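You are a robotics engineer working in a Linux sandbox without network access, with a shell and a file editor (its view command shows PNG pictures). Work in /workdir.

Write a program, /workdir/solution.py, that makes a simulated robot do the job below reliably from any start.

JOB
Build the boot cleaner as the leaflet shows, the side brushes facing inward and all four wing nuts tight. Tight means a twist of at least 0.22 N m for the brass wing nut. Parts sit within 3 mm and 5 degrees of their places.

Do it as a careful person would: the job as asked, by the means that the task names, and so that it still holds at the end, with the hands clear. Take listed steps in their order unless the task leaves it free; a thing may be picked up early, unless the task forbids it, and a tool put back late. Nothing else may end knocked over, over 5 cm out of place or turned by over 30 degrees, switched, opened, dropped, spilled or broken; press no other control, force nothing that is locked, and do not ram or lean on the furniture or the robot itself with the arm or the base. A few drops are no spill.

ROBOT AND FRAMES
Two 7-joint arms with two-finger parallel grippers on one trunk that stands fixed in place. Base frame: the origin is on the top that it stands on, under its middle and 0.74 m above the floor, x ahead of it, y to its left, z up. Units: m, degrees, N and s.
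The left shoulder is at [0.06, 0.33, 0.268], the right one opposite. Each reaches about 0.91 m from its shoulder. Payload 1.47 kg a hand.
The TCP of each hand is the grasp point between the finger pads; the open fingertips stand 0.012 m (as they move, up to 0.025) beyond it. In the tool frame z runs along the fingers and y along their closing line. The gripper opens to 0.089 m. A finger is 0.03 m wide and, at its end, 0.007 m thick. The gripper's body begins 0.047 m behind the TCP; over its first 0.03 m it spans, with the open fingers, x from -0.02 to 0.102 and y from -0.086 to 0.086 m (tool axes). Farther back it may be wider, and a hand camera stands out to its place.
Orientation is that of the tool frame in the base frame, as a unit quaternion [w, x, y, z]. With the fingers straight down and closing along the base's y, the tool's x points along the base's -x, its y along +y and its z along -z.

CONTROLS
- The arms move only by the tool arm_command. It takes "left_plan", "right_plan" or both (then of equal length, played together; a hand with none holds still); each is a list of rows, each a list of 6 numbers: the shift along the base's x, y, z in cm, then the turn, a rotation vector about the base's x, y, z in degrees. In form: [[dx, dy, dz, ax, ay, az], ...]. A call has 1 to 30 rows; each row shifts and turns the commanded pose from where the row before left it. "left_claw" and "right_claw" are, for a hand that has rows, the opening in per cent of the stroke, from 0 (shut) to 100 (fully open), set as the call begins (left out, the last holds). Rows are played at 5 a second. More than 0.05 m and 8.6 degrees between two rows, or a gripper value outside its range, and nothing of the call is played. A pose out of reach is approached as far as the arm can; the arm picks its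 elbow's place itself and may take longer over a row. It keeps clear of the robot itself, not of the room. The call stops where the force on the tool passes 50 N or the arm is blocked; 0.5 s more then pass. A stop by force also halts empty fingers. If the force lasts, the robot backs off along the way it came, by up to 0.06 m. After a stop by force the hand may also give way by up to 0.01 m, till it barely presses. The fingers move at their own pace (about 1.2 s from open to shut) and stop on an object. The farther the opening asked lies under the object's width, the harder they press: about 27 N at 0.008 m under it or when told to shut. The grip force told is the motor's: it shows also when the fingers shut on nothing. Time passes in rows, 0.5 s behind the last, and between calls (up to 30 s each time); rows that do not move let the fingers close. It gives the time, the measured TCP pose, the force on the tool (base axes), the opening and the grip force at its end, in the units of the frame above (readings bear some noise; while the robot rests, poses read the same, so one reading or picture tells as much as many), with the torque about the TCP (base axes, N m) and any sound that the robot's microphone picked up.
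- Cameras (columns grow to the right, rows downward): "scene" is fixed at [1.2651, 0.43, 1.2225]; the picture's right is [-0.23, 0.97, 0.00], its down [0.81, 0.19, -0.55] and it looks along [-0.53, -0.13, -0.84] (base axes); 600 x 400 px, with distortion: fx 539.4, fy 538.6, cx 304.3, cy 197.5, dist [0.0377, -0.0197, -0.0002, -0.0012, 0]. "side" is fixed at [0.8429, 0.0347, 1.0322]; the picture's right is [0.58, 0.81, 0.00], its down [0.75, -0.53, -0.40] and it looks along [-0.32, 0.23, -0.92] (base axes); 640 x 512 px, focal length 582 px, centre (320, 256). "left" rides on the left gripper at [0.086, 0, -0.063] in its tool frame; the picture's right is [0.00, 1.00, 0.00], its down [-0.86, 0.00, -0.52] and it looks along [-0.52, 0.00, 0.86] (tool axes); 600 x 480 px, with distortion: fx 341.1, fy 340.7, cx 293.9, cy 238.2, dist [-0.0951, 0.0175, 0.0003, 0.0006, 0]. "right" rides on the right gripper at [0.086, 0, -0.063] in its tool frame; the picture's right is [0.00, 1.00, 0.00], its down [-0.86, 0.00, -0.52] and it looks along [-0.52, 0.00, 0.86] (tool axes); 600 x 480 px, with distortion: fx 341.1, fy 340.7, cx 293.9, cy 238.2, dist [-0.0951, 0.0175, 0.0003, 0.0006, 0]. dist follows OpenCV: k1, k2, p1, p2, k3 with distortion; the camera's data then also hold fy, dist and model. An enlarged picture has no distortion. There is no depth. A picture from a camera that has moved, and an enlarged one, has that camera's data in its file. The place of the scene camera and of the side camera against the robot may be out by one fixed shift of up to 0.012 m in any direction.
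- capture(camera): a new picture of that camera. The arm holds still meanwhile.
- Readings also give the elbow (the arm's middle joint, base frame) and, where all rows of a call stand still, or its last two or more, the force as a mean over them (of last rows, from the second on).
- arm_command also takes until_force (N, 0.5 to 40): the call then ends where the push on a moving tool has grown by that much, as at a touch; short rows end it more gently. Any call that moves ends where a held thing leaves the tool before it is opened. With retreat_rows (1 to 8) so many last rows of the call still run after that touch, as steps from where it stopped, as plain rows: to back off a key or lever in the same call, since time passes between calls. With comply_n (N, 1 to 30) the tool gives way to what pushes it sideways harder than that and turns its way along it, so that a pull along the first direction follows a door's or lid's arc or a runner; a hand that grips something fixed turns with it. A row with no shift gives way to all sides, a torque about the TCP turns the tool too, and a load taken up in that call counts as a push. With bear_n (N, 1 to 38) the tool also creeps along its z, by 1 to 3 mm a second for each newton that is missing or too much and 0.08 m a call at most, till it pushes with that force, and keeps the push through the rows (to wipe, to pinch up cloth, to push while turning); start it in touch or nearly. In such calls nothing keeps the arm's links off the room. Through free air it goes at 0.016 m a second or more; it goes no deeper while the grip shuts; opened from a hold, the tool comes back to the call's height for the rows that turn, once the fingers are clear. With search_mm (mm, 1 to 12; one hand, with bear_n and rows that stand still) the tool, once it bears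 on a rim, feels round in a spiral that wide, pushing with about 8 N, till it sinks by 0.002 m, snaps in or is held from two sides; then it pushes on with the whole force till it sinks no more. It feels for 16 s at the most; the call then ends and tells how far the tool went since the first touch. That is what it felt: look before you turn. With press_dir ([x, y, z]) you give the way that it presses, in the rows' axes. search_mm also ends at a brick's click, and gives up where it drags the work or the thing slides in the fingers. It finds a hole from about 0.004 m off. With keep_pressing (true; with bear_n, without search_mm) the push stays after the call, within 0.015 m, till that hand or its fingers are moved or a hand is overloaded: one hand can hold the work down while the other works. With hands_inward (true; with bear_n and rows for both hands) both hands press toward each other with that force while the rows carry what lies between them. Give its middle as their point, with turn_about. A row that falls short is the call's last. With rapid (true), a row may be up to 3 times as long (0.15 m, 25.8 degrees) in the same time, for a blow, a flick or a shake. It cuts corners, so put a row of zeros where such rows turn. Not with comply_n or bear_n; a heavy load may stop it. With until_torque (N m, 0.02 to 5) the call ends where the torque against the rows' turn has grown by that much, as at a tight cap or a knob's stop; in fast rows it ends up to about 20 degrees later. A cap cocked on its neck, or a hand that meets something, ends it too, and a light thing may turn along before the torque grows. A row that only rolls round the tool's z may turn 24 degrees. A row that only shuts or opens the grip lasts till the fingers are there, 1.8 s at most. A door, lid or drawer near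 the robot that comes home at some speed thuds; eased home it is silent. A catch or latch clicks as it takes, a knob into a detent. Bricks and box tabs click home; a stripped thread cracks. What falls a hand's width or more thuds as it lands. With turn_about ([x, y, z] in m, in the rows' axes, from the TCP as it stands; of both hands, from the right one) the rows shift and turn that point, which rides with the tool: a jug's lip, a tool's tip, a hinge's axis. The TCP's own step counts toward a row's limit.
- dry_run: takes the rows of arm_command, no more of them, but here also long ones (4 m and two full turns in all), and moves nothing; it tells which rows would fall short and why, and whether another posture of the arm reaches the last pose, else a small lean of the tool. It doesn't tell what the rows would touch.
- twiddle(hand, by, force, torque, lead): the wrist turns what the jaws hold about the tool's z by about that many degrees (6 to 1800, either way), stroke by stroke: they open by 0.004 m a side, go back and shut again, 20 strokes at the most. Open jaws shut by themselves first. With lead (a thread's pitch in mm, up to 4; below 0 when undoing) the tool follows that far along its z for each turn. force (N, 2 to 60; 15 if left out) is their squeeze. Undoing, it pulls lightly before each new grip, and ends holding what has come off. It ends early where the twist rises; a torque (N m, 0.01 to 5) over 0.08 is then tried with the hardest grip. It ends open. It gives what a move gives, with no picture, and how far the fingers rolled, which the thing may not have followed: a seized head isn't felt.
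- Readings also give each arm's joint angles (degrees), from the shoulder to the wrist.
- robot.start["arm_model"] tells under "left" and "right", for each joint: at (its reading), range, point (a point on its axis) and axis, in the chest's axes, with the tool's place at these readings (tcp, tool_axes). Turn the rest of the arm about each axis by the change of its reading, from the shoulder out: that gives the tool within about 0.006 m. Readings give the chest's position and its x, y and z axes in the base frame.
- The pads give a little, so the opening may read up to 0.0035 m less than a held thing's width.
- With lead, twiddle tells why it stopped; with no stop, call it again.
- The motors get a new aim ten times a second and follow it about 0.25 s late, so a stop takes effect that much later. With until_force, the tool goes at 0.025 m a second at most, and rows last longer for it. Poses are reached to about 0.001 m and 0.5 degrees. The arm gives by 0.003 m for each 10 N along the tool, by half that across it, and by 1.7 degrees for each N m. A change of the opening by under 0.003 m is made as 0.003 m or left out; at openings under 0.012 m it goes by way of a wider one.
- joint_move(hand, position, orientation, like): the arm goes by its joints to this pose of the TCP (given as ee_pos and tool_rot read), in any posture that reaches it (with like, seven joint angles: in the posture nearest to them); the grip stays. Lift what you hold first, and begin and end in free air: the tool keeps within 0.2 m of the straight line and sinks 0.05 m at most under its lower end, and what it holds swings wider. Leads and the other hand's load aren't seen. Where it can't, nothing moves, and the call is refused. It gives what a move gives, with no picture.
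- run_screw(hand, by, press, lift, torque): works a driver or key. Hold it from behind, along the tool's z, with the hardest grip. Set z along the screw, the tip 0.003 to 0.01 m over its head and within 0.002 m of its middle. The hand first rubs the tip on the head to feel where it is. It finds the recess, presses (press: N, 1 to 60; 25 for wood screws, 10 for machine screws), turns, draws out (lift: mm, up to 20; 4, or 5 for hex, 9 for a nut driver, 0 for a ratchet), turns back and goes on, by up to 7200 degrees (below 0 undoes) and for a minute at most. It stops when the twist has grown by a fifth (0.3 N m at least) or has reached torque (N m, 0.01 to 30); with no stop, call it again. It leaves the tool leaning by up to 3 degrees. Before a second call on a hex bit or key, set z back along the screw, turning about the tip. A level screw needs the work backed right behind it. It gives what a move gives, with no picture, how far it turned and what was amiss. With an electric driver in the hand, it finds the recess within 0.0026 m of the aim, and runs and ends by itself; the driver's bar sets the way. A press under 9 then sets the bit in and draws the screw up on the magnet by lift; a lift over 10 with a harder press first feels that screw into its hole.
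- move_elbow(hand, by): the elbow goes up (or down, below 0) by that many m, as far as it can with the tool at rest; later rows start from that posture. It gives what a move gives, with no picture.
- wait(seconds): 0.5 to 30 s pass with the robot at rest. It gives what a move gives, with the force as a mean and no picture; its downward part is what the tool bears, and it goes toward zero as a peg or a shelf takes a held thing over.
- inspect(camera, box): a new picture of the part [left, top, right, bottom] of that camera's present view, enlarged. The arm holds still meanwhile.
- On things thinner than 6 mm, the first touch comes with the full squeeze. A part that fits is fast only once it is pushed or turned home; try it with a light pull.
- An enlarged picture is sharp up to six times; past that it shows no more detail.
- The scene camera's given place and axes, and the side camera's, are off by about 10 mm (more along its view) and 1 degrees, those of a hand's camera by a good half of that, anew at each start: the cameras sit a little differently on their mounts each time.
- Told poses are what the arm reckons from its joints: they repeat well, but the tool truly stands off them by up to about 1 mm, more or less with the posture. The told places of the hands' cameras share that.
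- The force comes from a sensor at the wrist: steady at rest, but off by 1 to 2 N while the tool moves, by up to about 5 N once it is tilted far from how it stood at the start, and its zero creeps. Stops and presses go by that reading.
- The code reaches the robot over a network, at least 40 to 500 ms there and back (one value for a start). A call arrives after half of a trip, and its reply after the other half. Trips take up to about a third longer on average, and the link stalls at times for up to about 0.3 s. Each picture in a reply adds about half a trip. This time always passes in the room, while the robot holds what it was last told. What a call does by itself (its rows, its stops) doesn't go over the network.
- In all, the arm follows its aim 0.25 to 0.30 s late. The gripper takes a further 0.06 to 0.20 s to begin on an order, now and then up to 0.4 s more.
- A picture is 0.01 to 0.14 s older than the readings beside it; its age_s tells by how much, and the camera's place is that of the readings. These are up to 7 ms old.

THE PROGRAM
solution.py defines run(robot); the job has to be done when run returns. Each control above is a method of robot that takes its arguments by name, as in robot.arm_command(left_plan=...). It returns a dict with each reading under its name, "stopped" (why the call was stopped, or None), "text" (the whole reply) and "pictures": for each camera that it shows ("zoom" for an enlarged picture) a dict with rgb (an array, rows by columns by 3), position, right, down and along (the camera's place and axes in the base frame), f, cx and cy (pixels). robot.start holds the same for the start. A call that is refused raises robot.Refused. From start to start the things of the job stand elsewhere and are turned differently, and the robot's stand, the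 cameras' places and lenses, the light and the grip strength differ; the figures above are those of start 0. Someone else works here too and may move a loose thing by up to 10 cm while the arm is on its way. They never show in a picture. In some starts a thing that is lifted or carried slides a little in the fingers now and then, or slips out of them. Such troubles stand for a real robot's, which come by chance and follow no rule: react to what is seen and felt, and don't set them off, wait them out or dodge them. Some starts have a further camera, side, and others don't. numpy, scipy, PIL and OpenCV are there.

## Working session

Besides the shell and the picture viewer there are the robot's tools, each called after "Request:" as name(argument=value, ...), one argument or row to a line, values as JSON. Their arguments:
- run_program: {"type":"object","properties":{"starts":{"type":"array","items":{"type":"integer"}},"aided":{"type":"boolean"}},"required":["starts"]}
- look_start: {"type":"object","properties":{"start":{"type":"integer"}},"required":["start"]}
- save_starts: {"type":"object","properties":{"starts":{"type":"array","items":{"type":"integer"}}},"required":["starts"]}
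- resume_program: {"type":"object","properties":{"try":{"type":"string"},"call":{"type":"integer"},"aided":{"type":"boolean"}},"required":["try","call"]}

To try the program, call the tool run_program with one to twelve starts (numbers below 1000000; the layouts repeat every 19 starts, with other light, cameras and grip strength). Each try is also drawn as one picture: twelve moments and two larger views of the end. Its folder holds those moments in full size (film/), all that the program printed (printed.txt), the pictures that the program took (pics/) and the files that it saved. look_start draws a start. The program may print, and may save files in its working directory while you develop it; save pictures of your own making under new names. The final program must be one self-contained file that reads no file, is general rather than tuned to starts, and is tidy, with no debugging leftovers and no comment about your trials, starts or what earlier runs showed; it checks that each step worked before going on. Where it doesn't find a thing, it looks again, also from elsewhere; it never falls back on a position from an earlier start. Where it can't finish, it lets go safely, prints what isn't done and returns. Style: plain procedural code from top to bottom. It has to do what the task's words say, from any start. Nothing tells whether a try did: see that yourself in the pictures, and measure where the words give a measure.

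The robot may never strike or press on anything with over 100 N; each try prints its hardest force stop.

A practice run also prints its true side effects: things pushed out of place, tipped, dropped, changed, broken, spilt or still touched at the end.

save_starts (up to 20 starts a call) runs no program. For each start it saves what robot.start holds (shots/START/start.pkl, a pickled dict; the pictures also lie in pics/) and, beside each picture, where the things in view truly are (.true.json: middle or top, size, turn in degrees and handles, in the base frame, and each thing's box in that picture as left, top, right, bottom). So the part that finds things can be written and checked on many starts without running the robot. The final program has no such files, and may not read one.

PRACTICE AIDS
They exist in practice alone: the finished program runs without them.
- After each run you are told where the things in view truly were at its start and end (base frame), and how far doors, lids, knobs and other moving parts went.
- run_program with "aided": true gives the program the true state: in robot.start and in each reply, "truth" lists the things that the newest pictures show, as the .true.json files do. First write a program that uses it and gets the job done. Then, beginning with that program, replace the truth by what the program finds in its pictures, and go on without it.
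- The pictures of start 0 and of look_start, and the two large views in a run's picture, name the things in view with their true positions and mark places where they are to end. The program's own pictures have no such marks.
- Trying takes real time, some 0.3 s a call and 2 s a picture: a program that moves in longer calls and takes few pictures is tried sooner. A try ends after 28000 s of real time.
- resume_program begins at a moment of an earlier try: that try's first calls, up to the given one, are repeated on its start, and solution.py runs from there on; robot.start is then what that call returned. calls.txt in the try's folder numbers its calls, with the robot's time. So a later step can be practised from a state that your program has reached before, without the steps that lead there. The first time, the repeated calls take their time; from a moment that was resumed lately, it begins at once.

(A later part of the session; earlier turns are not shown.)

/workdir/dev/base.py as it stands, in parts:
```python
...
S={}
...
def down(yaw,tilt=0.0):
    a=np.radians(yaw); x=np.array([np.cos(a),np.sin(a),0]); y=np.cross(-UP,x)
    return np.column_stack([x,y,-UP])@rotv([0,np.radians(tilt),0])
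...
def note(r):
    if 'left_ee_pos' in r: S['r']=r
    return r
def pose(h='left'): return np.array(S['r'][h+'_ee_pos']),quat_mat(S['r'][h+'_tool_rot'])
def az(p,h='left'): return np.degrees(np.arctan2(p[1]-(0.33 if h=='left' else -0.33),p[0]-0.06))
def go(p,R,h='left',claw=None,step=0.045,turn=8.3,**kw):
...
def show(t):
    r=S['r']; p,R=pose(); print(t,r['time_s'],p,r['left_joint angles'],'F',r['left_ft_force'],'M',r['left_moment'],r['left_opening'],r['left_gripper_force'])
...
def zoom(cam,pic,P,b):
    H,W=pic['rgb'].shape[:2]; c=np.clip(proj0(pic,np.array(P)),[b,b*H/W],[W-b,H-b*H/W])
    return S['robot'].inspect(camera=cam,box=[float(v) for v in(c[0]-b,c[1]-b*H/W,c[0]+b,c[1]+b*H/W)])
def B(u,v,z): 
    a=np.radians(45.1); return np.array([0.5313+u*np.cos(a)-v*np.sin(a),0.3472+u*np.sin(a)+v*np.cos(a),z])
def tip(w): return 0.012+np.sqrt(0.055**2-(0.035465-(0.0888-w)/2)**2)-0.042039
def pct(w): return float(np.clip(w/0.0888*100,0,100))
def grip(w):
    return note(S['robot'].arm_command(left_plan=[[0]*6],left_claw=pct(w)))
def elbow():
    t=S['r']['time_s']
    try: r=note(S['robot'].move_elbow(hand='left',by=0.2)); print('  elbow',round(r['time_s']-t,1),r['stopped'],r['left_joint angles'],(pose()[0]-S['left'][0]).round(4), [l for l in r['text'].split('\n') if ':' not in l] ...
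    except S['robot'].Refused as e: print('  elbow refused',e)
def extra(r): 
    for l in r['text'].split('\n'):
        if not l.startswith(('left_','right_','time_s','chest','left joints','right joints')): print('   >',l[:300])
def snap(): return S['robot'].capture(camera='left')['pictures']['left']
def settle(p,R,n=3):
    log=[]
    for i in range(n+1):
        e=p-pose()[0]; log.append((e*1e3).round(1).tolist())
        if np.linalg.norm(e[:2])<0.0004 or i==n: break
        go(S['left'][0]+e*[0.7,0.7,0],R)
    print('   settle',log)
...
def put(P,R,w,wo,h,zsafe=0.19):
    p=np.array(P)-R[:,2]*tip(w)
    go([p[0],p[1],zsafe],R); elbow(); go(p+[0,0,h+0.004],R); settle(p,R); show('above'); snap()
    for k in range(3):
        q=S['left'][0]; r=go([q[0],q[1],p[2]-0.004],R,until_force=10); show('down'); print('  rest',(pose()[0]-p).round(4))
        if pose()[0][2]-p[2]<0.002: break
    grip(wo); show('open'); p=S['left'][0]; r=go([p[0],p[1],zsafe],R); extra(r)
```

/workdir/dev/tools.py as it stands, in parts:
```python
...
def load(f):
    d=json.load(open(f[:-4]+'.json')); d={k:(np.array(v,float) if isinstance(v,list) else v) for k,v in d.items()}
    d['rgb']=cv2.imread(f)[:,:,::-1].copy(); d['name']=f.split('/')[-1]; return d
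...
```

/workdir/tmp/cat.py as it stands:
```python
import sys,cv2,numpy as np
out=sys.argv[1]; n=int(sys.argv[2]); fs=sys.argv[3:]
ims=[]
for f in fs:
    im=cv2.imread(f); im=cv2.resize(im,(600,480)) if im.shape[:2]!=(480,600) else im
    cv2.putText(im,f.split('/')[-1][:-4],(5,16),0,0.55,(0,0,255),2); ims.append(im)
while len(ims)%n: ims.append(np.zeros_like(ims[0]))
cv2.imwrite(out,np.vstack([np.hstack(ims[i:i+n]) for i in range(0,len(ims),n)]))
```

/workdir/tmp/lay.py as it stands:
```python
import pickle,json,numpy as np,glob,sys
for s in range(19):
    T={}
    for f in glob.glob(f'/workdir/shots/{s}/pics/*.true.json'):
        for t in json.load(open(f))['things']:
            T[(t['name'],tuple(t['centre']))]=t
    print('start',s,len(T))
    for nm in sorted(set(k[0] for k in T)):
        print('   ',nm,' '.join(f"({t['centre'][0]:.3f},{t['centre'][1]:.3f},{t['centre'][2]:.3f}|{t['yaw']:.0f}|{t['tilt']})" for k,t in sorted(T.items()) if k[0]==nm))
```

View /workdir/start0/pics/000_scene.png

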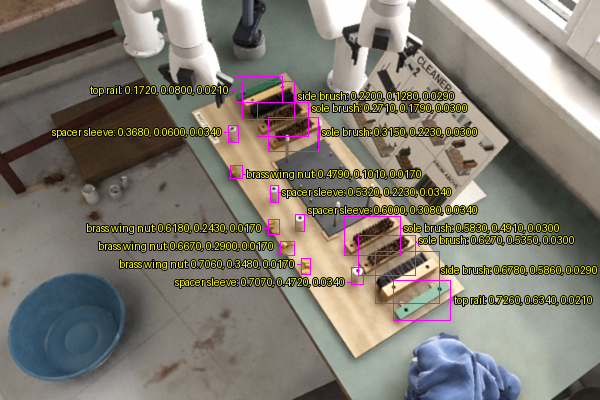

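```bash
cd /workdir; P=runs/009_start2/pics; python3 tmp/cat.py tmp/a.png 3 $P/108_left.png $P/114_left.png $P/119_left.png $P/126_left.png $P/131_left.png $P/132_scene.png; tail -30 runs/009_start2/printed.txt; python3 tmp/lay.py
```

```text
at 110.3 [0.243  0.08   0.0421] [26.1, -7.8, 29.5, 161.4, 9.3, 25.6, 2.3] F [0.6, -0.1, 0.3] M [0.02, 0.09, 0.0] 0.0403 0.1
grip 111.9 [0.243  0.08   0.0421] [26.1, -7.8, 29.5, 161.4, 9.3, 25.6, 2.3] F [0.7, 0.0, 0.4] M [0.0, 0.07, 0.0] 0.0239 22.1
lifted 114.0 [0.2435 0.0807 0.0916] [28.7, -18.8, 26.8, 159.4, 13.9, 38.3, -1.4] F [0.1, -0.1, -0.8] M [0.02, 0.02, 0.0] 0.0239 22.1
  elbow 1.0 None [12.0, -12.0, -2.2, 136.2, -0.5, 55.9, -34.6] [-0.0005 -0.0006  0.0001] []
   settle [[0.5, 0.7, -24.7], [-0.2, 0.8, -24.3], [-0.1, -0.3, -24.1]]
above 122.3 [0.4481 0.2639 0.1565] [11.9, -8.9, -2.3, 139.2, -0.4, 49.8, -34.8] F [0.3, -0.3, -0.3] M [0.05, 0.05, 0.0] 0.0239 22.0
stopped stopped in row 1 (left hand): the force on the tool changed by as much as was asked; the commanded pose now lies on the row's line, as far along as the tool got
down 124.4 [0.4485 0.2639 0.1405] [11.9, -7.2, -2.2, 140.4, -0.3, 46.9, -34.9] F [0.4, 0.0, -0.4] M [0.03, 0.07, 0.0] 0.0239 22.7
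  rest [0.0005 0.0003 0.0081]
stopped stopped in row 1 (left hand): the force on the tool changed by as much as was asked; the commanded pose now lies on the row's line, as far along as the tool got
down 125.8 [0.4484 0.2641 0.1353] [11.9, -6.6, -2.2, 140.8, -0.3, 45.9, -34.9] F [-0.6, 0.0, 1.1] M [0.07, 0.09, 0.0] 0.0239 22.5
  rest [0.0004 0.0005 0.0029]
stopped stopped in row 1 (left hand): the force on the tool changed by as much as was asked; the commanded pose now lies on the row's line, as far along as the tool got
down 127.0 [0.4484 0.2641 0.1353] [11.8, -6.6, -2.2, 140.8, -0.2, 45.9, -35.0] F [0.0, -0.3, 1.1] M [0.06, 0.1, -0.02] 0.0239 22.7
  rest [0.0004 0.0005 0.0029]
open 128.1 [0.4484 0.2641 0.1352] [11.8, -6.6, -2.2, 140.8, -0.2, 45.9, -34.9] F [0.4, -0.3, 0.4] M [0.04, 0.06, 0.0] 0.0344 0.2
NUT
  elbow 1.0 None [17.1, 16.9, 3.6, 118.0, -1.8, 45.0, -83.3] [ 0.0003  0.0008 -0.0001] []
at 140.7 [0.5364 0.1522 0.0349] [17.1, 24.3, 3.5, 119.8, -2.9, 35.8, -82.5] F [0.3, -0.3, 0.5] M [0.04, 0.05, 0.0] 0.0564 0.1
grip 142.8 [0.5362 0.1523 0.0348] [17.1, 24.3, 3.5, 119.8, -2.9, 35.8, -82.5] F [0.5, -0.3, 0.5] M [0.05, 0.08, 0.0] 0.0403 27.1
lifted 145.7 [0.5363 0.1513 0.0832] [16.6, 18.6, 4.2, 118.7, -2.3, 42.6, -82.8] F [0.4, -0.3, 0.2] M [0.05, 0.07, 0.0] 0.0403 27.8
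  elbow 1.0 None [5.7, -11.1, 24.1, 147.5, 7.0, 43.0, 69.2] [ 0.      0.0004 -0.0015] []
tilted 156.7 [0.3759 0.1496 0.1186] [9.3, 20.6, 56.2, 140.3, -72.0, 92.8, 158.9] F [-0.2, 0.3, -0.1] M [-0.03, 0.03, -0.01] 0.0403 27.9
stopped stopped in row 2 (left hand): the force on the tool passed its limit at 62 N (the readings are from after the stop); the commanded pose is now the measured one
low 158.8 [0.3806 0.1538 0.0677] [17.3, 33.6, 46.9, 136.4, -77.6, 98.2, 165.9] F [0.6, 0.5, 0.3] M [-0.08, 0.08, 0.01] 0.0403 27.6
stopped stopped in row 1 (left hand): the force on the tool changed by as much as was asked; the commanded pose now lies on the row's line, as far along as the tool got
touch 160.0 [0.3806 0.1529 0.0678] [17.1, 33.2, 47.0, 136.6, -77.6, 97.5, 166.0] F [0.3, -0.1, 1.2] M [-0.05, 0.09, 0.03] 0.0403 27.3
   > stops so far: 1, the hardest at 62 N
   > stopped in row 1 (left hand): the force on the tool changed by as much as was asked; the commanded pose now lies on the row's line, as far along as the tool got
end 165.8 [0.3796 0.1525 0.1469] [9.7, -14.1, 19.3, 145.2, 5.8, 48.4, 69.6] F [0.2, -0.2, 0.4] M [0.03, 0.04, -0.01] 0.0561 0.1
start 0 16
    brass wing nut (0.479,0.101,0.017|-141|90) (0.618,0.243,0.017|-153|90) (0.667,0.290,0.017|155|90) (0.706,0.348,0.017|13|90)
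    side brush (0.220,0.128,0.029|45|0) (0.678,0.586,0.029|-135|0)
    sole brush (0.271,0.179,0.030|45|0) (0.315,0.223,0.030|45|0) (0.583,0.491,0.030|45|0) (0.627,0.535,0.030|45|0)
    spacer sleeve (0.368,0.060,0.034|0|0) (0.532,0.223,0.034|-149|0) (0.600,0.308,0.034|87|0) (0.707,0.472,0.034|39|0)
    top rail (0.172,0.080,0.021|45|0) (0.726,0.634,0.021|45|0)
start 1 16
    brass wing nut (0.541,0.127,0.017|104|90) (0.644,0.173,0.008|-65|90) (0.683,0.211,0.009|142|90) (0.702,0.262,0.017|98|90)
    side brush (0.291,0.128,0.029|45|0) (0.749,0.586,0.029|-135|0)
    sole brush (0.342,0.179,0.030|45|0) (0.385,0.223,0.030|45|0) (0.654,0.491,0.030|45|0) (0.698,0.535,0.030|45|0)
    spacer sleeve (0.385,0.031,0.034|44|0) (0.421,0.091,0.034|37|0) (0.742,0.403,0.034|91|0) (0.808,0.436,0.034|23|0)
    top rail (0.243,0.080,0.021|45|0) (0.797,0.634,0.021|45|0)
start 2 16
    brass wing nut (0.425,0.013,0.017|40|90) (0.512,0.063,0.017|43|90) (0.535,0.144,0.017|165|90) (0.770,0.385,0.017|51|90)
    side brush (0.291,0.128,0.029|45|0) (0.853,0.458,0.029|137|0)
    sole brush (0.342,0.179,0.030|45|0) (0.385,0.223,0.030|45|0) (0.654,0.491,0.030|45|0) (0.698,0.535,0.030|45|0)
    spacer sleeve (0.476,0.101,0.034|-11|0) (0.580,0.215,0.034|40|0) (0.609,0.260,0.034|-88|0) (0.792,0.486,0.034|-124|0)
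    top rail (0.243,0.080,0.021|45|0) (0.797,0.634,0.021|45|0)
start 3 16
    brass wing nut (0.521,0.085,0.017|173|90) (0.699,0.273,0.017|47|90) (0.817,0.389,0.017|-157|90) (0.843,0.435,0.017|165|90)
    side brush (0.291,0.128,0.029|45|0) (0.706,0.624,0.029|-125|0)
    sole brush (0.292,0.207,0.030|48|0) (0.385,0.223,0.030|45|0) (0.654,0.491,0.030|45|0) (0.698,0.535,0.030|45|0)
    spacer sleeve (0.431,0.053,0.034|88|0) (0.559,0.204,0.034|142|0) (0.742,0.375,0.034|103|0) (0.774,0.453,0.034|-153|0)
    top rail (0.243,0.080,0.021|45|0) (0.797,0.634,0.021|45|0)
start 4 16
    brass wing nut (0.368,-0.011,0.017|121|90) (0.473,0.101,0.017|29|90) (0.528,0.135,0.010|-123|78) (0.573,0.219,0.017|178|90)
    side brush (0.220,0.128,0.029|45|0) (0.678,0.586,0.029|-135|0)
    sole brush (0.271,0.179,0.030|45|0) (0.297,0.238,0.030|-129|0) (0.583,0.491,0.030|45|0) (0.627,0.535,0.030|45|0)
    spacer sleeve (0.328,0.083,0.034|133|0) (0.624,0.335,0.034|87|0) (0.679,0.396,0.034|45|0) (0.730,0.491,0.034|-78|0)
    top rail (0.172,0.080,0.021|45|0) (0.726,0.634,0.021|45|0)
start 5 16
    brass wing nut (0.394,-0.002,0.017|-161|90) (0.544,0.163,0.020|45|0) (0.646,0.167,0.008|-38|90) (0.672,0.219,0.017|91|90)
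    side brush (0.291,0.128,0.029|45|0) (0.749,0.586,0.029|-135|0)
    sole brush (0.342,0.179,0.030|45|0) (0.385,0.223,0.030|45|0) (0.654,0.491,0.030|45|0) (0.698,0.535,0.030|45|0)
    spacer sleeve (0.500,0.122,0.034|179|0) (0.570,0.216,0.034|129|0) (0.679,0.301,0.034|88|0) (0.798,0.477,0.034|102|0)
    top rail (0.243,0.080,0.021|45|0) (0.797,0.634,0.021|45|0)
start 6 16
    brass wing nut (0.467,0.132,0.017|133|90) (0.570,0.187,0.017|-179|90) (0.643,0.262,0.017|149|90) (0.714,0.441,0.017|161|90)
    side brush (0.185,0.093,0.029|45|0) (0.643,0.551,0.029|-135|0)
    sole brush (0.235,0.144,0.030|45|0) (0.279,0.187,0.030|45|0) (0.548,0.456,0.030|45|0) (0.592,0.500,0.030|45|0)
    spacer sleeve (0.390,0.107,0.034|-46|0) (0.510,0.203,0.034|-59|0) (0.636,0.388,0.034|-62|0) (0.686,0.403,0.034|45|0)
    top rail (0.136,0.045,0.021|45|0) (0.691,0.599,0.021|45|0)
start 7 16
    brass wing nut (0.461,0.037,0.017|-71|90) (0.544,0.119,0.017|-5|90) (0.619,0.164,0.017|-175|90) (0.684,0.194,0.011|-127|0)
    side brush (0.291,0.128,0.029|45|0) (0.749,0.586,0.029|-135|0)
    sole brush (0.342,0.179,0.030|45|0) (0.385,0.223,0.030|45|0) (0.654,0.491,0.030|45|0) (0.698,0.535,0.030|45|0)
    spacer sleeve (0.392,0.040,0.034|-66|0) (0.423,0.088,0.034|-176|0) (0.699,0.338,0.034|-106|0) (0.804,0.482,0.034|-17|0)
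    top rail (0.243,0.080,0.021|45|0) (0.797,0.634,0.021|45|0)
start 8 16
    brass wing nut (0.377,-0.012,0.017|2|90) (0.714,0.258,0.017|-58|90) (0.753,0.313,0.017|-17|90) (0.826,0.370,0.017|105|90)
    side brush (0.291,0.128,0.029|45|0) (0.675,0.637,0.029|-136|0)
    sole brush (0.342,0.179,0.030|45|0) (0.385,0.223,0.030|45|0) (0.654,0.491,0.030|45|0) (0.698,0.535,0.030|45|0)
    spacer sleeve (0.397,0.080,0.034|27|0) (0.682,0.310,0.034|109|0) (0.744,0.372,0.034|-29|0) (0.796,0.488,0.034|-49|0)
    top rail (0.243,0.080,0.021|45|0) (0.797,0.634,0.021|45|0)
start 9 16
    brass wing nut (0.463,0.035,0.017|-62|90) (0.648,0.206,0.017|-37|90) (0.742,0.289,0.017|54|90) (0.772,0.376,0.017|-156|90)
    side brush (0.310,0.120,0.029|51|0) (0.749,0.586,0.029|-135|0)
    sole brush (0.342,0.179,0.030|45|0) (0.385,0.223,0.030|45|0) (0.654,0.491,0.030|45|0) (0.698,0.535,0.030|45|0)
    spacer sleeve (0.400,0.019,0.034|-23|0) (0.443,0.107,0.034|-66|0) (0.733,0.408,0.034|-69|0) (0.792,0.438,0.034|45|0)
    top rail (0.243,0.080,0.021|45|0) (0.797,0.634,0.021|45|0)
start 10 16
    brass wing nut (0.535,0.129,0.017|24|90) (0.670,0.274,0.017|12|90) (0.749,0.302,0.017|-152|90) (0.841,0.464,0.017|-58|90)
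    side brush (0.291,0.128,0.029|45|0) (0.749,0.586,0.029|-135|0)
    sole brush (0.342,0.179,0.030|45|0) (0.385,0.223,0.030|45|0) (0.654,0.491,0.030|45|0) (0.698,0.535,0.030|45|0)
    spacer sleeve (0.404,0.041,0.034|-149|0) (0.440,0.115,0.034|97|0) (0.681,0.343,0.034|162|0) (0.766,0.442,0.034|125|0)
    top rail (0.243,0.080,0.021|45|0) (0.797,0.634,0.021|45|0)
start 11 16
    brass wing nut (0.258,-0.002,0.017|-140|90) (0.427,0.061,0.017|-135|90) (0.616,0.280,0.017|35|90) (0.705,0.328,0.017|-17|90)
    side brush (0.220,0.128,0.029|45|0) (0.678,0.586,0.029|-135|0)
    sole brush (0.271,0.179,0.030|45|0) (0.375,0.180,0.030|37|0) (0.583,0.491,0.030|45|0) (0.627,0.535,0.030|45|0)
    spacer sleeve (0.324,0.024,0.034|5|0) (0.470,0.175,0.034|-123|0) (0.539,0.247,0.034|-60|0) (0.653,0.397,0.034|50|0)
    top rail (0.172,0.080,0.021|45|0) (0.726,0.634,0.021|45|0)
start 12 16
    brass wing nut (0.424,0.005,0.017|-171|90) (0.609,0.169,0.017|94|90) (0.697,0.225,0.009|169|90) (0.794,0.363,0.017|-147|90)
    side brush (0.291,0.128,0.029|45|0) (0.825,0.504,0.029|-133|0)
    sole brush (0.342,0.179,0.030|45|0) (0.397,0.184,0.030|-134|0) (0.654,0.491,0.030|45|0) (0.698,0.535,0.030|45|0)
    spacer sleeve (0.540,0.199,0.034|-65|0) (0.599,0.241,0.034|22|0) (0.680,0.325,0.034|-46|0) (0.716,0.362,0.034|-167|0)
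    top rail (0.243,0.080,0.021|45|0) (0.797,0.634,0.021|45|0)
start 13 16
    brass wing nut (0.365,-0.007,0.017|-45|90) (0.584,0.101,0.011|-114|0) (0.628,0.229,0.017|120|90) (0.724,0.315,0.017|69|90)
    side brush (0.291,0.128,0.029|45|0) (0.749,0.586,0.029|-135|0)
    sole brush (0.342,0.179,0.030|45|0) (0.423,0.177,0.030|-127|0) (0.654,0.491,0.030|45|0) (0.698,0.535,0.030|45|0)
    spacer sleeve (0.401,0.070,0.034|78|0) (0.577,0.197,0.034|100|0) (0.663,0.322,0.034|107|0) (0.792,0.438,0.034|45|0)
    top rail (0.243,0.080,0.021|45|0) (0.797,0.634,0.021|45|0)
start 14 16
    brass wing nut (0.270,-0.004,0.017|-49|90) (0.386,0.000,0.017|177|90) (0.618,0.255,0.017|115|90) (0.786,0.530,0.017|168|90)
    side brush (0.220,0.128,0.029|45|0) (0.678,0.586,0.029|-135|0)
    sole brush (0.271,0.179,0.030|45|0) (0.315,0.223,0.030|45|0) (0.583,0.491,0.030|45|0) (0.627,0.535,0.030|45|0)
    spacer sleeve (0.353,0.087,0.034|152|0) (0.433,0.165,0.034|66|0) (0.679,0.396,0.034|45|0) (0.721,0.465,0.034|-143|0)
    top rail (0.172,0.080,0.021|45|0) (0.726,0.634,0.021|45|0)
start 15 16
    brass wing nut (0.421,0.001,0.017|-138|90) (0.626,0.162,0.010|-121|79) (0.646,0.235,0.017|135|90) (0.786,0.309,0.011|-99|0)
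    side brush (0.291,0.128,0.029|45|0) (0.696,0.648,0.029|-137|0)
    sole brush (0.342,0.179,0.030|45|0) (0.385,0.223,0.030|45|0) (0.654,0.491,0.030|45|0) (0.698,0.535,0.030|45|0)
    spacer sleeve (0.376,0.051,0.034|28|0) (0.434,0.120,0.034|-83|0) (0.615,0.277,0.034|45|0) (0.709,0.400,0.034|-90|0)
    top rail (0.243,0.080,0.021|45|0) (0.797,0.634,0.021|45|0)
start 16 16
    brass wing nut (0.476,0.129,0.017|-165|90) (0.565,0.185,0.017|111|90) (0.655,0.283,0.017|138|90) (0.717,0.349,0.017|73|90)
    side brush (0.220,0.128,0.029|45|0) (0.814,0.430,0.029|-50|0)
    sole brush (0.271,0.179,0.030|45|0) (0.300,0.236,0.030|-143|0) (0.583,0.491,0.030|45|0) (0.627,0.535,0.030|45|0)
    spacer sleeve (0.308,0.040,0.034|-152|0) (0.379,0.091,0.034|160|0) (0.681,0.424,0.034|130|0) (0.721,0.438,0.034|45|0)
    top rail (0.172,0.080,0.021|45|0) (0.726,0.634,0.021|45|0)
start 17 16
    brass wing nut (0.280,0.025,0.017|10|90) (0.509,0.128,0.017|-13|90) (0.587,0.242,0.017|-37|90) (0.732,0.318,0.008|-7|90)
    side brush (0.255,0.163,0.029|45|0) (0.659,0.672,0.029|-133|0)
    sole brush (0.306,0.214,0.030|45|0) (0.350,0.258,0.030|45|0) (0.619,0.527,0.030|45|0) (0.663,0.571,0.030|45|0)
    spacer sleeve (0.368,0.065,0.034|55|0) (0.445,0.163,0.034|45|0) (0.684,0.449,0.034|-65|0) (0.705,0.408,0.034|-114|0)
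    top rail (0.207,0.115,0.021|45|0) (0.762,0.670,0.021|45|0)
start 18 16
    brass wing nut (0.441,0.046,0.010|-124|80) (0.463,0.114,0.017|89|90) (0.554,0.173,0.017|-7|90) (0.790,0.463,0.017|179|90)
    side brush (0.220,0.128,0.029|45|0) (0.623,0.639,0.029|-127|0)
    sole brush (0.271,0.179,0.030|45|0) (0.315,0.223,0.030|45|0) (0.583,0.491,0.030|45|0) (0.627,0.535,0.030|45|0)
    spacer sleeve (0.320,0.042,0.034|-137|0) (0.392,0.136,0.034|99|0) (0.645,0.383,0.034|35|0) (0.684,0.418,0.034|-112|0)
    top rail (0.172,0.080,0.021|45|0) (0.726,0.634,0.021|45|0)
```

View /workdir/tmp/a.png

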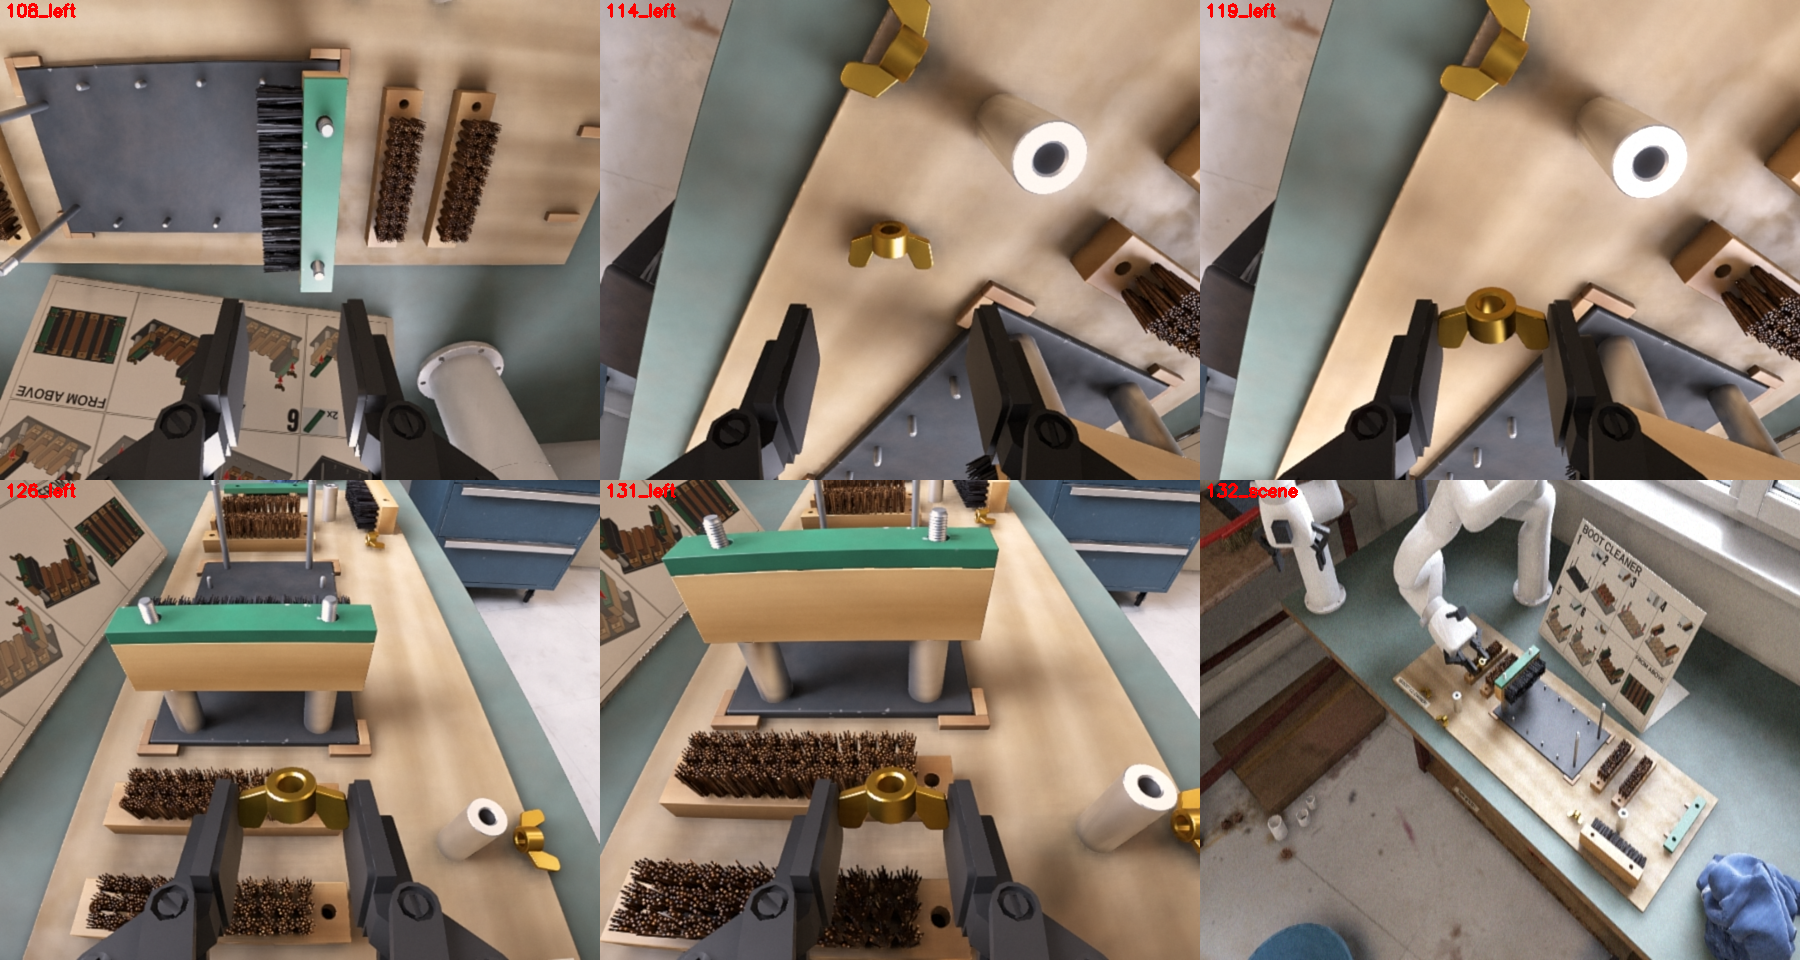

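```bash
cd /workdir; sed -n 100,115p runs/009_start2/calls.txt | cut -c1-200; sed -n 80,95p runs/009_start2/calls.txt | cut -c1-160; python3 -c "
import json
d=json.load(open('shots/2/pics/000_scene.true.json'))
print([t for t in d['things'] if 'nut' in t['name']][0]); print(d.keys())"; ls shots/2/pics
```

```text
100 148.6 s arm_command
101 153.1 s arm_command
102 154.1 s move_elbow
103 156.7 s arm_command
104 156.9 s capture
105 157.1 s capture
106 157.4 s capture
107 158.8 s arm_command
108 160.0 s arm_command
109 160.2 s capture
110 160.4 s capture
111 161.8 s arm_command
112 162.0 s capture
113 163.2 s arm_command
114 165.8 s arm_command
115 165.9 s capture
80 121.4 s arm_command
81 122.3 s arm_command
82 122.5 s capture
83 124.4 s arm_command
84 125.8 s arm_command
85 127.0 s arm_command
86 128.1 s arm_command
87 130.0 s arm_command
88 131.2 s arm_command
89 131.3 s capture
90 132.4 s arm_command
91 135.5 s arm_command
92 136.5 s move_elbow
93 137.6 s arm_command
94 137.7 s capture
95 140.7 s arm_command
{'name': 'brass wing nut', 'centre': [0.425, 0.013, 0.017], 'size': [0.04, 0.017, 0.021], 'yaw': 40.0, 'tilt': 90, 'foot_top_z': [0.008, 0.027], 'box': [219, 172, 232, 183]}
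dict_keys(['time_s', 'things'])
000_left.json
000_left.png
000_left.true.json
000_right.json
000_right.png
000_right.true.json
000_scene.json
000_scene.png
000_scene.true.json
000_side.json
000_side.png
000_side.true.json
```

```bash
cd /workdir; cp dev/base.py solution.py; cat >> solution.py <<'E'

def nuts(r):
    return [t for t in r['truth'] if 'nut' in t['name']]
def near(r,P):
    return min(nuts(r),key=lambda t:np.hypot(*(np.array(t['centre'][:2])-P[:2])))
def tcp_for(C,R,x,d,w=0.04):
    return np.array(C)-R[:,0]*x-R[:,2]*(tip(w)-d)
def flip(c,yaw,spot,t1,t2,x,d):
    robot=S['robot']
    a=np.radians(yaw-90); A=np.array([np.cos(a),np.sin(a),0])
    C=np.array([c[0],c[1],0.009+0.0083])+A*0.0074
    R=down(yaw-90,t1); p=tcp_for(C,R,x,d)
    p0,R0=S['left']; go([p0[0],p0[1],0.2],R0); go([p[0],p[1],0.2],R,claw=pct(0.056)); elbow(); go(p+[0,0,0.03],R); snap()
    r=go(p,R,until_force=6); show('at'); grip(0.031); show('grip')
    go(p+[0,0,0.03],R,step=0.008); snap(); go([p[0],p[1],0.17],R)
    R2=down(45,t2); lean=np.radians(90-(t2-t1))
    C2=np.array(spot)+[0,0,0.018*np.cos(lean)+0.0083*np.sin(lean)]
    q=tcp_for(C2,R2,x,d)
    go([q[0],q[1],0.17],down(45)); elbow(); go([q[0],q[1],0.14],R2); show('tilted'); go(q+[0,0,0.04],R2,until_force=8)
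    r=go(q-[0,0,0.003],R2,until_force=3); show('touch'); print(' rest',pose()[0]-q); snap(); robot.capture(camera='scene')
    grip(0.056); snap(); p=S['left'][0]; go(p+[0,0,.05],R2); go([spot[0],spot[1],0.12],down(45)); r=robot.capture(camera='left')
    t=near(r,spot); print('flipped',t); return t
def top(t):
    yaw=t['yaw']+90; yaw=az(t['centre'])+(yaw-az(t['centre'])+90)%180-90
    R=down(yaw); C=np.array([*t['centre'][:2],0.009+0.018]); p=tcp_for(C,R,0,0.009)
    go(p+[0,0,0.05],R); settle(p,R); q=S['left'][0]; go([q[0],q[1],p[2]],R,until_force=6); show('at'); grip(0.031); show('grip')
    go(p+[0,0,0.03],R,step=0.008); pic=snap(); go([p[0],p[1],0.2],R)
def run(robot):
    S['robot']=robot; r=note(robot.wait(seconds=0.5)); S['left']=pose()
    t=flip([0.535,0.144],165,B(0.02,-0.16,0.009),0,68,-0.007,0.006)
    if t['tilt']>10: return
    top(t)
    R=down(-130); p=tcp_for(B(-.118,-.05,0.127+0.018),R,0,0.009)
    go([p[0],p[1],0.2],R); elbow(); go(p+[0,0,0.004],R); settle(p,R); show('above'); pic=snap(); zoom('left',pic,B(-.118,-.05,0.127),70)
    q=S['left'][0]; r=go([q[0],q[1],p[2]-0.008],R,until_force=4); show('down'); print(' rest',pose()[0]-p); pic=snap(); zoom('left',pic,B(-.118,-.05,0.127),70)
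    for k in range(4):
        r=note(robot.arm_command(left_plan=[[0,0,0,0,0,0]]*3,bear_n=4)); show('bear'); print(' rest',pose()[0]-p); extra(r)
        if k==1: break
    for k in range(4):
        r=note(robot.arm_command(left_plan=[[0,0,0,0,0,20]]*3,bear_n=4)); show('back'); print(' rest',pose()[0]-p); extra(r)
        break
    S['left']=pose()
    grip(0.05); pic=snap(); zoom('left',pic,B(-.118,-.05,0.127),70)
E
sed -i 's/R=down(-130); p=tcp_for/R=down(45); p=tcp_for/' solution.py
python3 - <<'E'
s=open('/workdir/solution.py').read()
a=s.index("    for k in range(4):\n        r=note(robot.arm_command(left_plan=[[0,0,0,0,0,20]]")
s=s[:a]+'''    for k in range(3):
        r=note(robot.arm_command(left_plan=[[0,0,0,0,0,-20]]*3,bear_n=4,until_torque=0.2)); show('turn'); print(' rest',pose()[0]-p); extra(r)
    S['left']=pose()
    grip(0.05); pic=snap(); zoom('left',pic,B(-.118,-.05,0.127),70)
'''
open('/workdir/solution.py','w').write(s)
E
```

```text
(no output)
```

Request:
resume_program(
  try="009_start2",
  call=89,
  aided=true,
)

```text
start 2: the program ran to its end; ended at 193 s after 49 calls; force stops 0; side effects: none; picture: runs/010_start2/film.png
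truly, at the start (base frame, m): sole brush middle [0.385, 0.223, 0.03], turned 45.0 degrees; sole brush middle [0.342, 0.179, 0.03], turned 45.0 degrees; sole brush middle [0.654, 0.491, 0.03], turned 45.0 degrees; sole brush middle [0.698, 0.535, 0.03], turned 45.0 degrees; side brush middle [0.291, 0.128, 0.029], turned 45.0 degrees; top rail middle [0.243, 0.08, 0.021], turned 45.0 degrees; side brush middle [0.853, 0.458, 0.029], turned 137.0 degrees; top rail middle [0.797, 0.634, 0.021], turned 45.0 degrees; spacer sleeve middle [0.476, 0.101, 0.034], turned -11.0 degrees; spacer sleeve middle [0.609, 0.26, 0.034], turned -88.0 degrees; spacer sleeve middle [0.58, 0.215, 0.034], turned 40.0 degrees; spacer sleeve middle [0.792, 0.486, 0.034], turned -124.0 degrees; brass wing nut middle [0.425, 0.013, 0.017], turned 40.0 degrees; brass wing nut middle [0.512, 0.063, 0.017], turned 43.0 degrees; brass wing nut middle [0.535, 0.144, 0.017], turned 165.0 degrees; brass wing nut middle [0.77, 0.385, 0.017], turned 51.0 degrees
truly, at the end (base frame, m): sole brush middle [0.386, 0.223, 0.03], turned 45.0 degrees; sole brush middle [0.342, 0.179, 0.03], turned 45.0 degrees; sole brush middle [0.654, 0.491, 0.03], turned 45.0 degrees; sole brush middle [0.698, 0.535, 0.03], turned 45.0 degrees; side brush middle [0.458, 0.273, 0.087], turned 45.0 degrees; top rail middle [0.448, 0.263, 0.112], turned 45.0 degrees; side brush middle [0.853, 0.459, 0.029], turned 137.0 degrees; top rail middle [0.797, 0.634, 0.021], turned 45.0 degrees; spacer sleeve middle [0.476, 0.101, 0.034], turned -11.0 degrees; spacer sleeve middle [0.412, 0.298, 0.042], turned -87.0 degrees; spacer sleeve middle [0.483, 0.228, 0.042], turned 51.0 degrees; spacer sleeve middle [0.792, 0.487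, 0.034], turned -124.0 degrees; brass wing nut middle [0.426, 0.013, 0.017], turned 40.0 degrees; brass wing nut middle [0.513, 0.063, 0.017], turned 43.0 degrees; brass wing nut middle [0.483, 0.228, 0.133], turned -45.0 degrees; brass wing nut middle [0.77, 0.385, 0.017], turned 51.0 degrees
3, 3.5, 89.8, -1.9, 63.1, 54.6] [ 0.0001  0.0004 -0.0004] []
tilted 152.9 [0.6489 0.2392 0.1401] [42.8, 28.3, -18.8, 114.5, -84.2, 54.3, 137.1] F [0.2, -0.1, 0.4] M [-0.05, 0.07, 0.04] 0.0403 27.8
stopped stopped in row 1 (left hand): the force on the tool changed by as much as was asked; the commanded pose now lies on the row's line, as far along as the tool got
touch 158.6 [0.6492 0.2391 0.0418] [41.6, 42.2, -17.7, 110.1, -87.3, 52.4, 148.1] F [0.3, 0.3, 0.9] M [-0.05, 0.08, 0.03] 0.0403 27.6
 rest [ 0.00028789  0.00051235 -0.00017049]
flipped {'name': 'brass wing nut', 'centre': [0.653, 0.242, 0.02], 'size': [0.04, 0.017, 0.021], 'yaw': 137.0, 'tilt': 0, 'foot_top_z': [0.009, 0.03]}
   settle [[-0.6, 0.4, -50.7], [-0.5, 0.4, -50.5], [0.8, -0.5, -50.5], [-0.5, 0.9, -50.8]]
at 171.9 [0.6533 0.2423 0.0421] [1.6, 38.2, 8.2, 95.3, -7.2, 47.1, 59.8] F [0.4, 0.0, 0.2] M [0.01, 0.07, 0.0] 0.0561 0.1
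grip 173.2 [0.6533 0.2423 0.0422] [1.6, 38.2, 8.2, 95.3, -7.2, 47.1, 59.8] F [0.2, 0.0, 0.7] M [0.02, 0.09, 0.0] 0.04 22.2
  elbow 1.0 None [2.3, -4.4, 11.0, 126.6, 0.9, 58.1, 57.8] [-0.     -0.0001 -0.0005] []
   settle [[0.2, 0.4, -4.0], [-0.3, 0.0, -3.7]]
above 181.8 [0.4837 0.2283 0.1635] [2.4, -1.7, 11.1, 130.1, 0.3, 51.7, 58.4] F [0.4, -0.1, 0.2] M [0.02, 0.06, 0.0] 0.04 22.3
stopped stopped in row 1 (left hand): the force on the tool changed by as much as was asked; the commanded pose now lies on the row's line, as far along as the tool got
down 183.7 [0.4832 0.2276 0.1568] [2.4, -1.2, 11.2, 130.7, 0.1, 50.7, 58.5] F [-0.3, -1.2, -0.3] M [0.03, 0.11, 0.0] 0.04 22.3
 rest [-0.00022415 -0.00072232 -0.00303647]
bear 185.6 [0.4833 0.2276 0.1567] [2.4, -1.1, 11.2, 130.6, 0.2, 50.8, 58.5] F [-5.4, -2.1, 4.8] M [0.03, 0.22, 0.02] 0.04 22.4
 rest [-0.00012415 -0.00072232 -0.00313647]
bear 187.1 [0.4834 0.2277 0.1567] [2.4, -1.1, 11.2, 130.6, 0.2, 50.8, 58.5] F [-4.4, -2.3, 2.8] M [0.01, 0.17, 0.02] 0.04 22.4
 rest [-2.41465461e-05 -6.22320615e-04 -3.13646543e-03]
turn 188.4 [0.4833 0.2281 0.1565] [3.1, -1.1, 10.5, 130.7, 0.0, 50.7, -1.4] F [-4.6, -0.6, 2.8] M [0.17, 0.11, 0.03] 0.04 22.6
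 rest [-0.00012415 -0.00022232 -0.00333647]
turn 189.7 [0.4836 0.2286 0.1562] [3.8, -1.4, 9.7, 131.1, 0.0, 50.1, -61.3] F [-2.0, -0.8, 2.0] M [0.0, 0.15, 0.03] 0.04 22.7
 rest [ 0.00017585  0.00027768 -0.00363647]
turn 191.1 [0.484  0.2286 0.156 ] [4.6, -1.4, 8.8, 131.2, 0.3, 49.8, -121.7] F [-3.3, -0.6, 3.9] M [0.02, 0.15, 0.02] 0.04 22.9
 rest [ 0.00057585  0.00027768 -0.00383647]
```

```bash
cd /workdir; cat runs/010_start2/printed.txt | cut -c1-220 | head -12; ls runs/010_start2/pics/*.png; python3 tmp/cat.py tmp/a.png 4 $(ls runs/010_start2/pics/*.png | tail -12); tail -5 runs/010_start2/calls.txt
```

```text
  elbow 1.1 None [15.2, 9.1, 4.6, 110.6, -0.6, 60.7, 94.8] [-0.      0.0005  0.    ] []
at 142.1 [0.539  0.1582 0.0346] [16.1, 24.6, 3.6, 119.3, -2.2, 36.5, 95.9] F [0.4, -0.3, 0.4] M [0.05, 0.07, 0.0] 0.0564 0.0
grip 144.2 [0.5391 0.1583 0.035 ] [16.1, 24.6, 3.7, 119.3, -2.2, 36.5, 95.9] F [0.4, -0.2, 0.5] M [0.04, 0.06, 0.0] 0.0403 27.2
  elbow 1.1 None [6.0, 27.3, 3.5, 89.8, -1.9, 63.1, 54.6] [ 0.0001  0.0004 -0.0004] []
tilted 152.9 [0.6489 0.2392 0.1401] [42.8, 28.3, -18.8, 114.5, -84.2, 54.3, 137.1] F [0.2, -0.1, 0.4] M [-0.05, 0.07, 0.04] 0.0403 27.8
stopped stopped in row 1 (left hand): the force on the tool changed by as much as was asked; the commanded pose now lies on the row's line, as far along as the tool got
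touch 158.6 [0.6492 0.2391 0.0418] [41.6, 42.2, -17.7, 110.1, -87.3, 52.4, 148.1] F [0.3, 0.3, 0.9] M [-0.05, 0.08, 0.03] 0.0403 27.6
 rest [ 0.00028789  0.00051235 -0.00017049]
flipped {'name': 'brass wing nut', 'centre': [0.653, 0.242, 0.02], 'size': [0.04, 0.017, 0.021], 'yaw': 137.0, 'tilt': 0, 'foot_top_z': [0.009, 0.03]}
   settle [[-0.6, 0.4, -50.7], [-0.5, 0.4, -50.5], [0.8, -0.5, -50.5], [-0.5, 0.9, -50.8]]
at 171.9 [0.6533 0.2423 0.0421] [1.6, 38.2, 8.2, 95.3, -7.2, 47.1, 59.8] F [0.4, 0.0, 0.2] M [0.01, 0.07, 0.0] 0.0561 0.1
grip 173.2 [0.6533 0.2423 0.0422] [1.6, 38.2, 8.2, 95.3, -7.2, 47.1, 59.8] F [0.2, 0.0, 0.7] M [0.02, 0.09, 0.0] 0.04 22.2
runs/010_start2/pics/109_left.png
runs/010_start2/pics/117_left.png
runs/010_start2/pics/121_left.png
runs/010_start2/pics/130_left.png
runs/010_start2/pics/131_scene.png
runs/010_start2/pics/133_left.png
runs/010_start2/pics/136_left.png
runs/010_start2/pics/145_left.png
runs/010_start2/pics/152_left.png
runs/010_start2/pics/153_zoom.png
runs/010_start2/pics/155_left.png
runs/010_start2/pics/156_zoom.png
runs/010_start2/pics/164_left.png
runs/010_start2/pics/165_zoom.png
134 189.7 s arm_command
135 191.1 s arm_command
136 192.9 s arm_command
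137 193.1 s capture
138 193.3 s inspect
```

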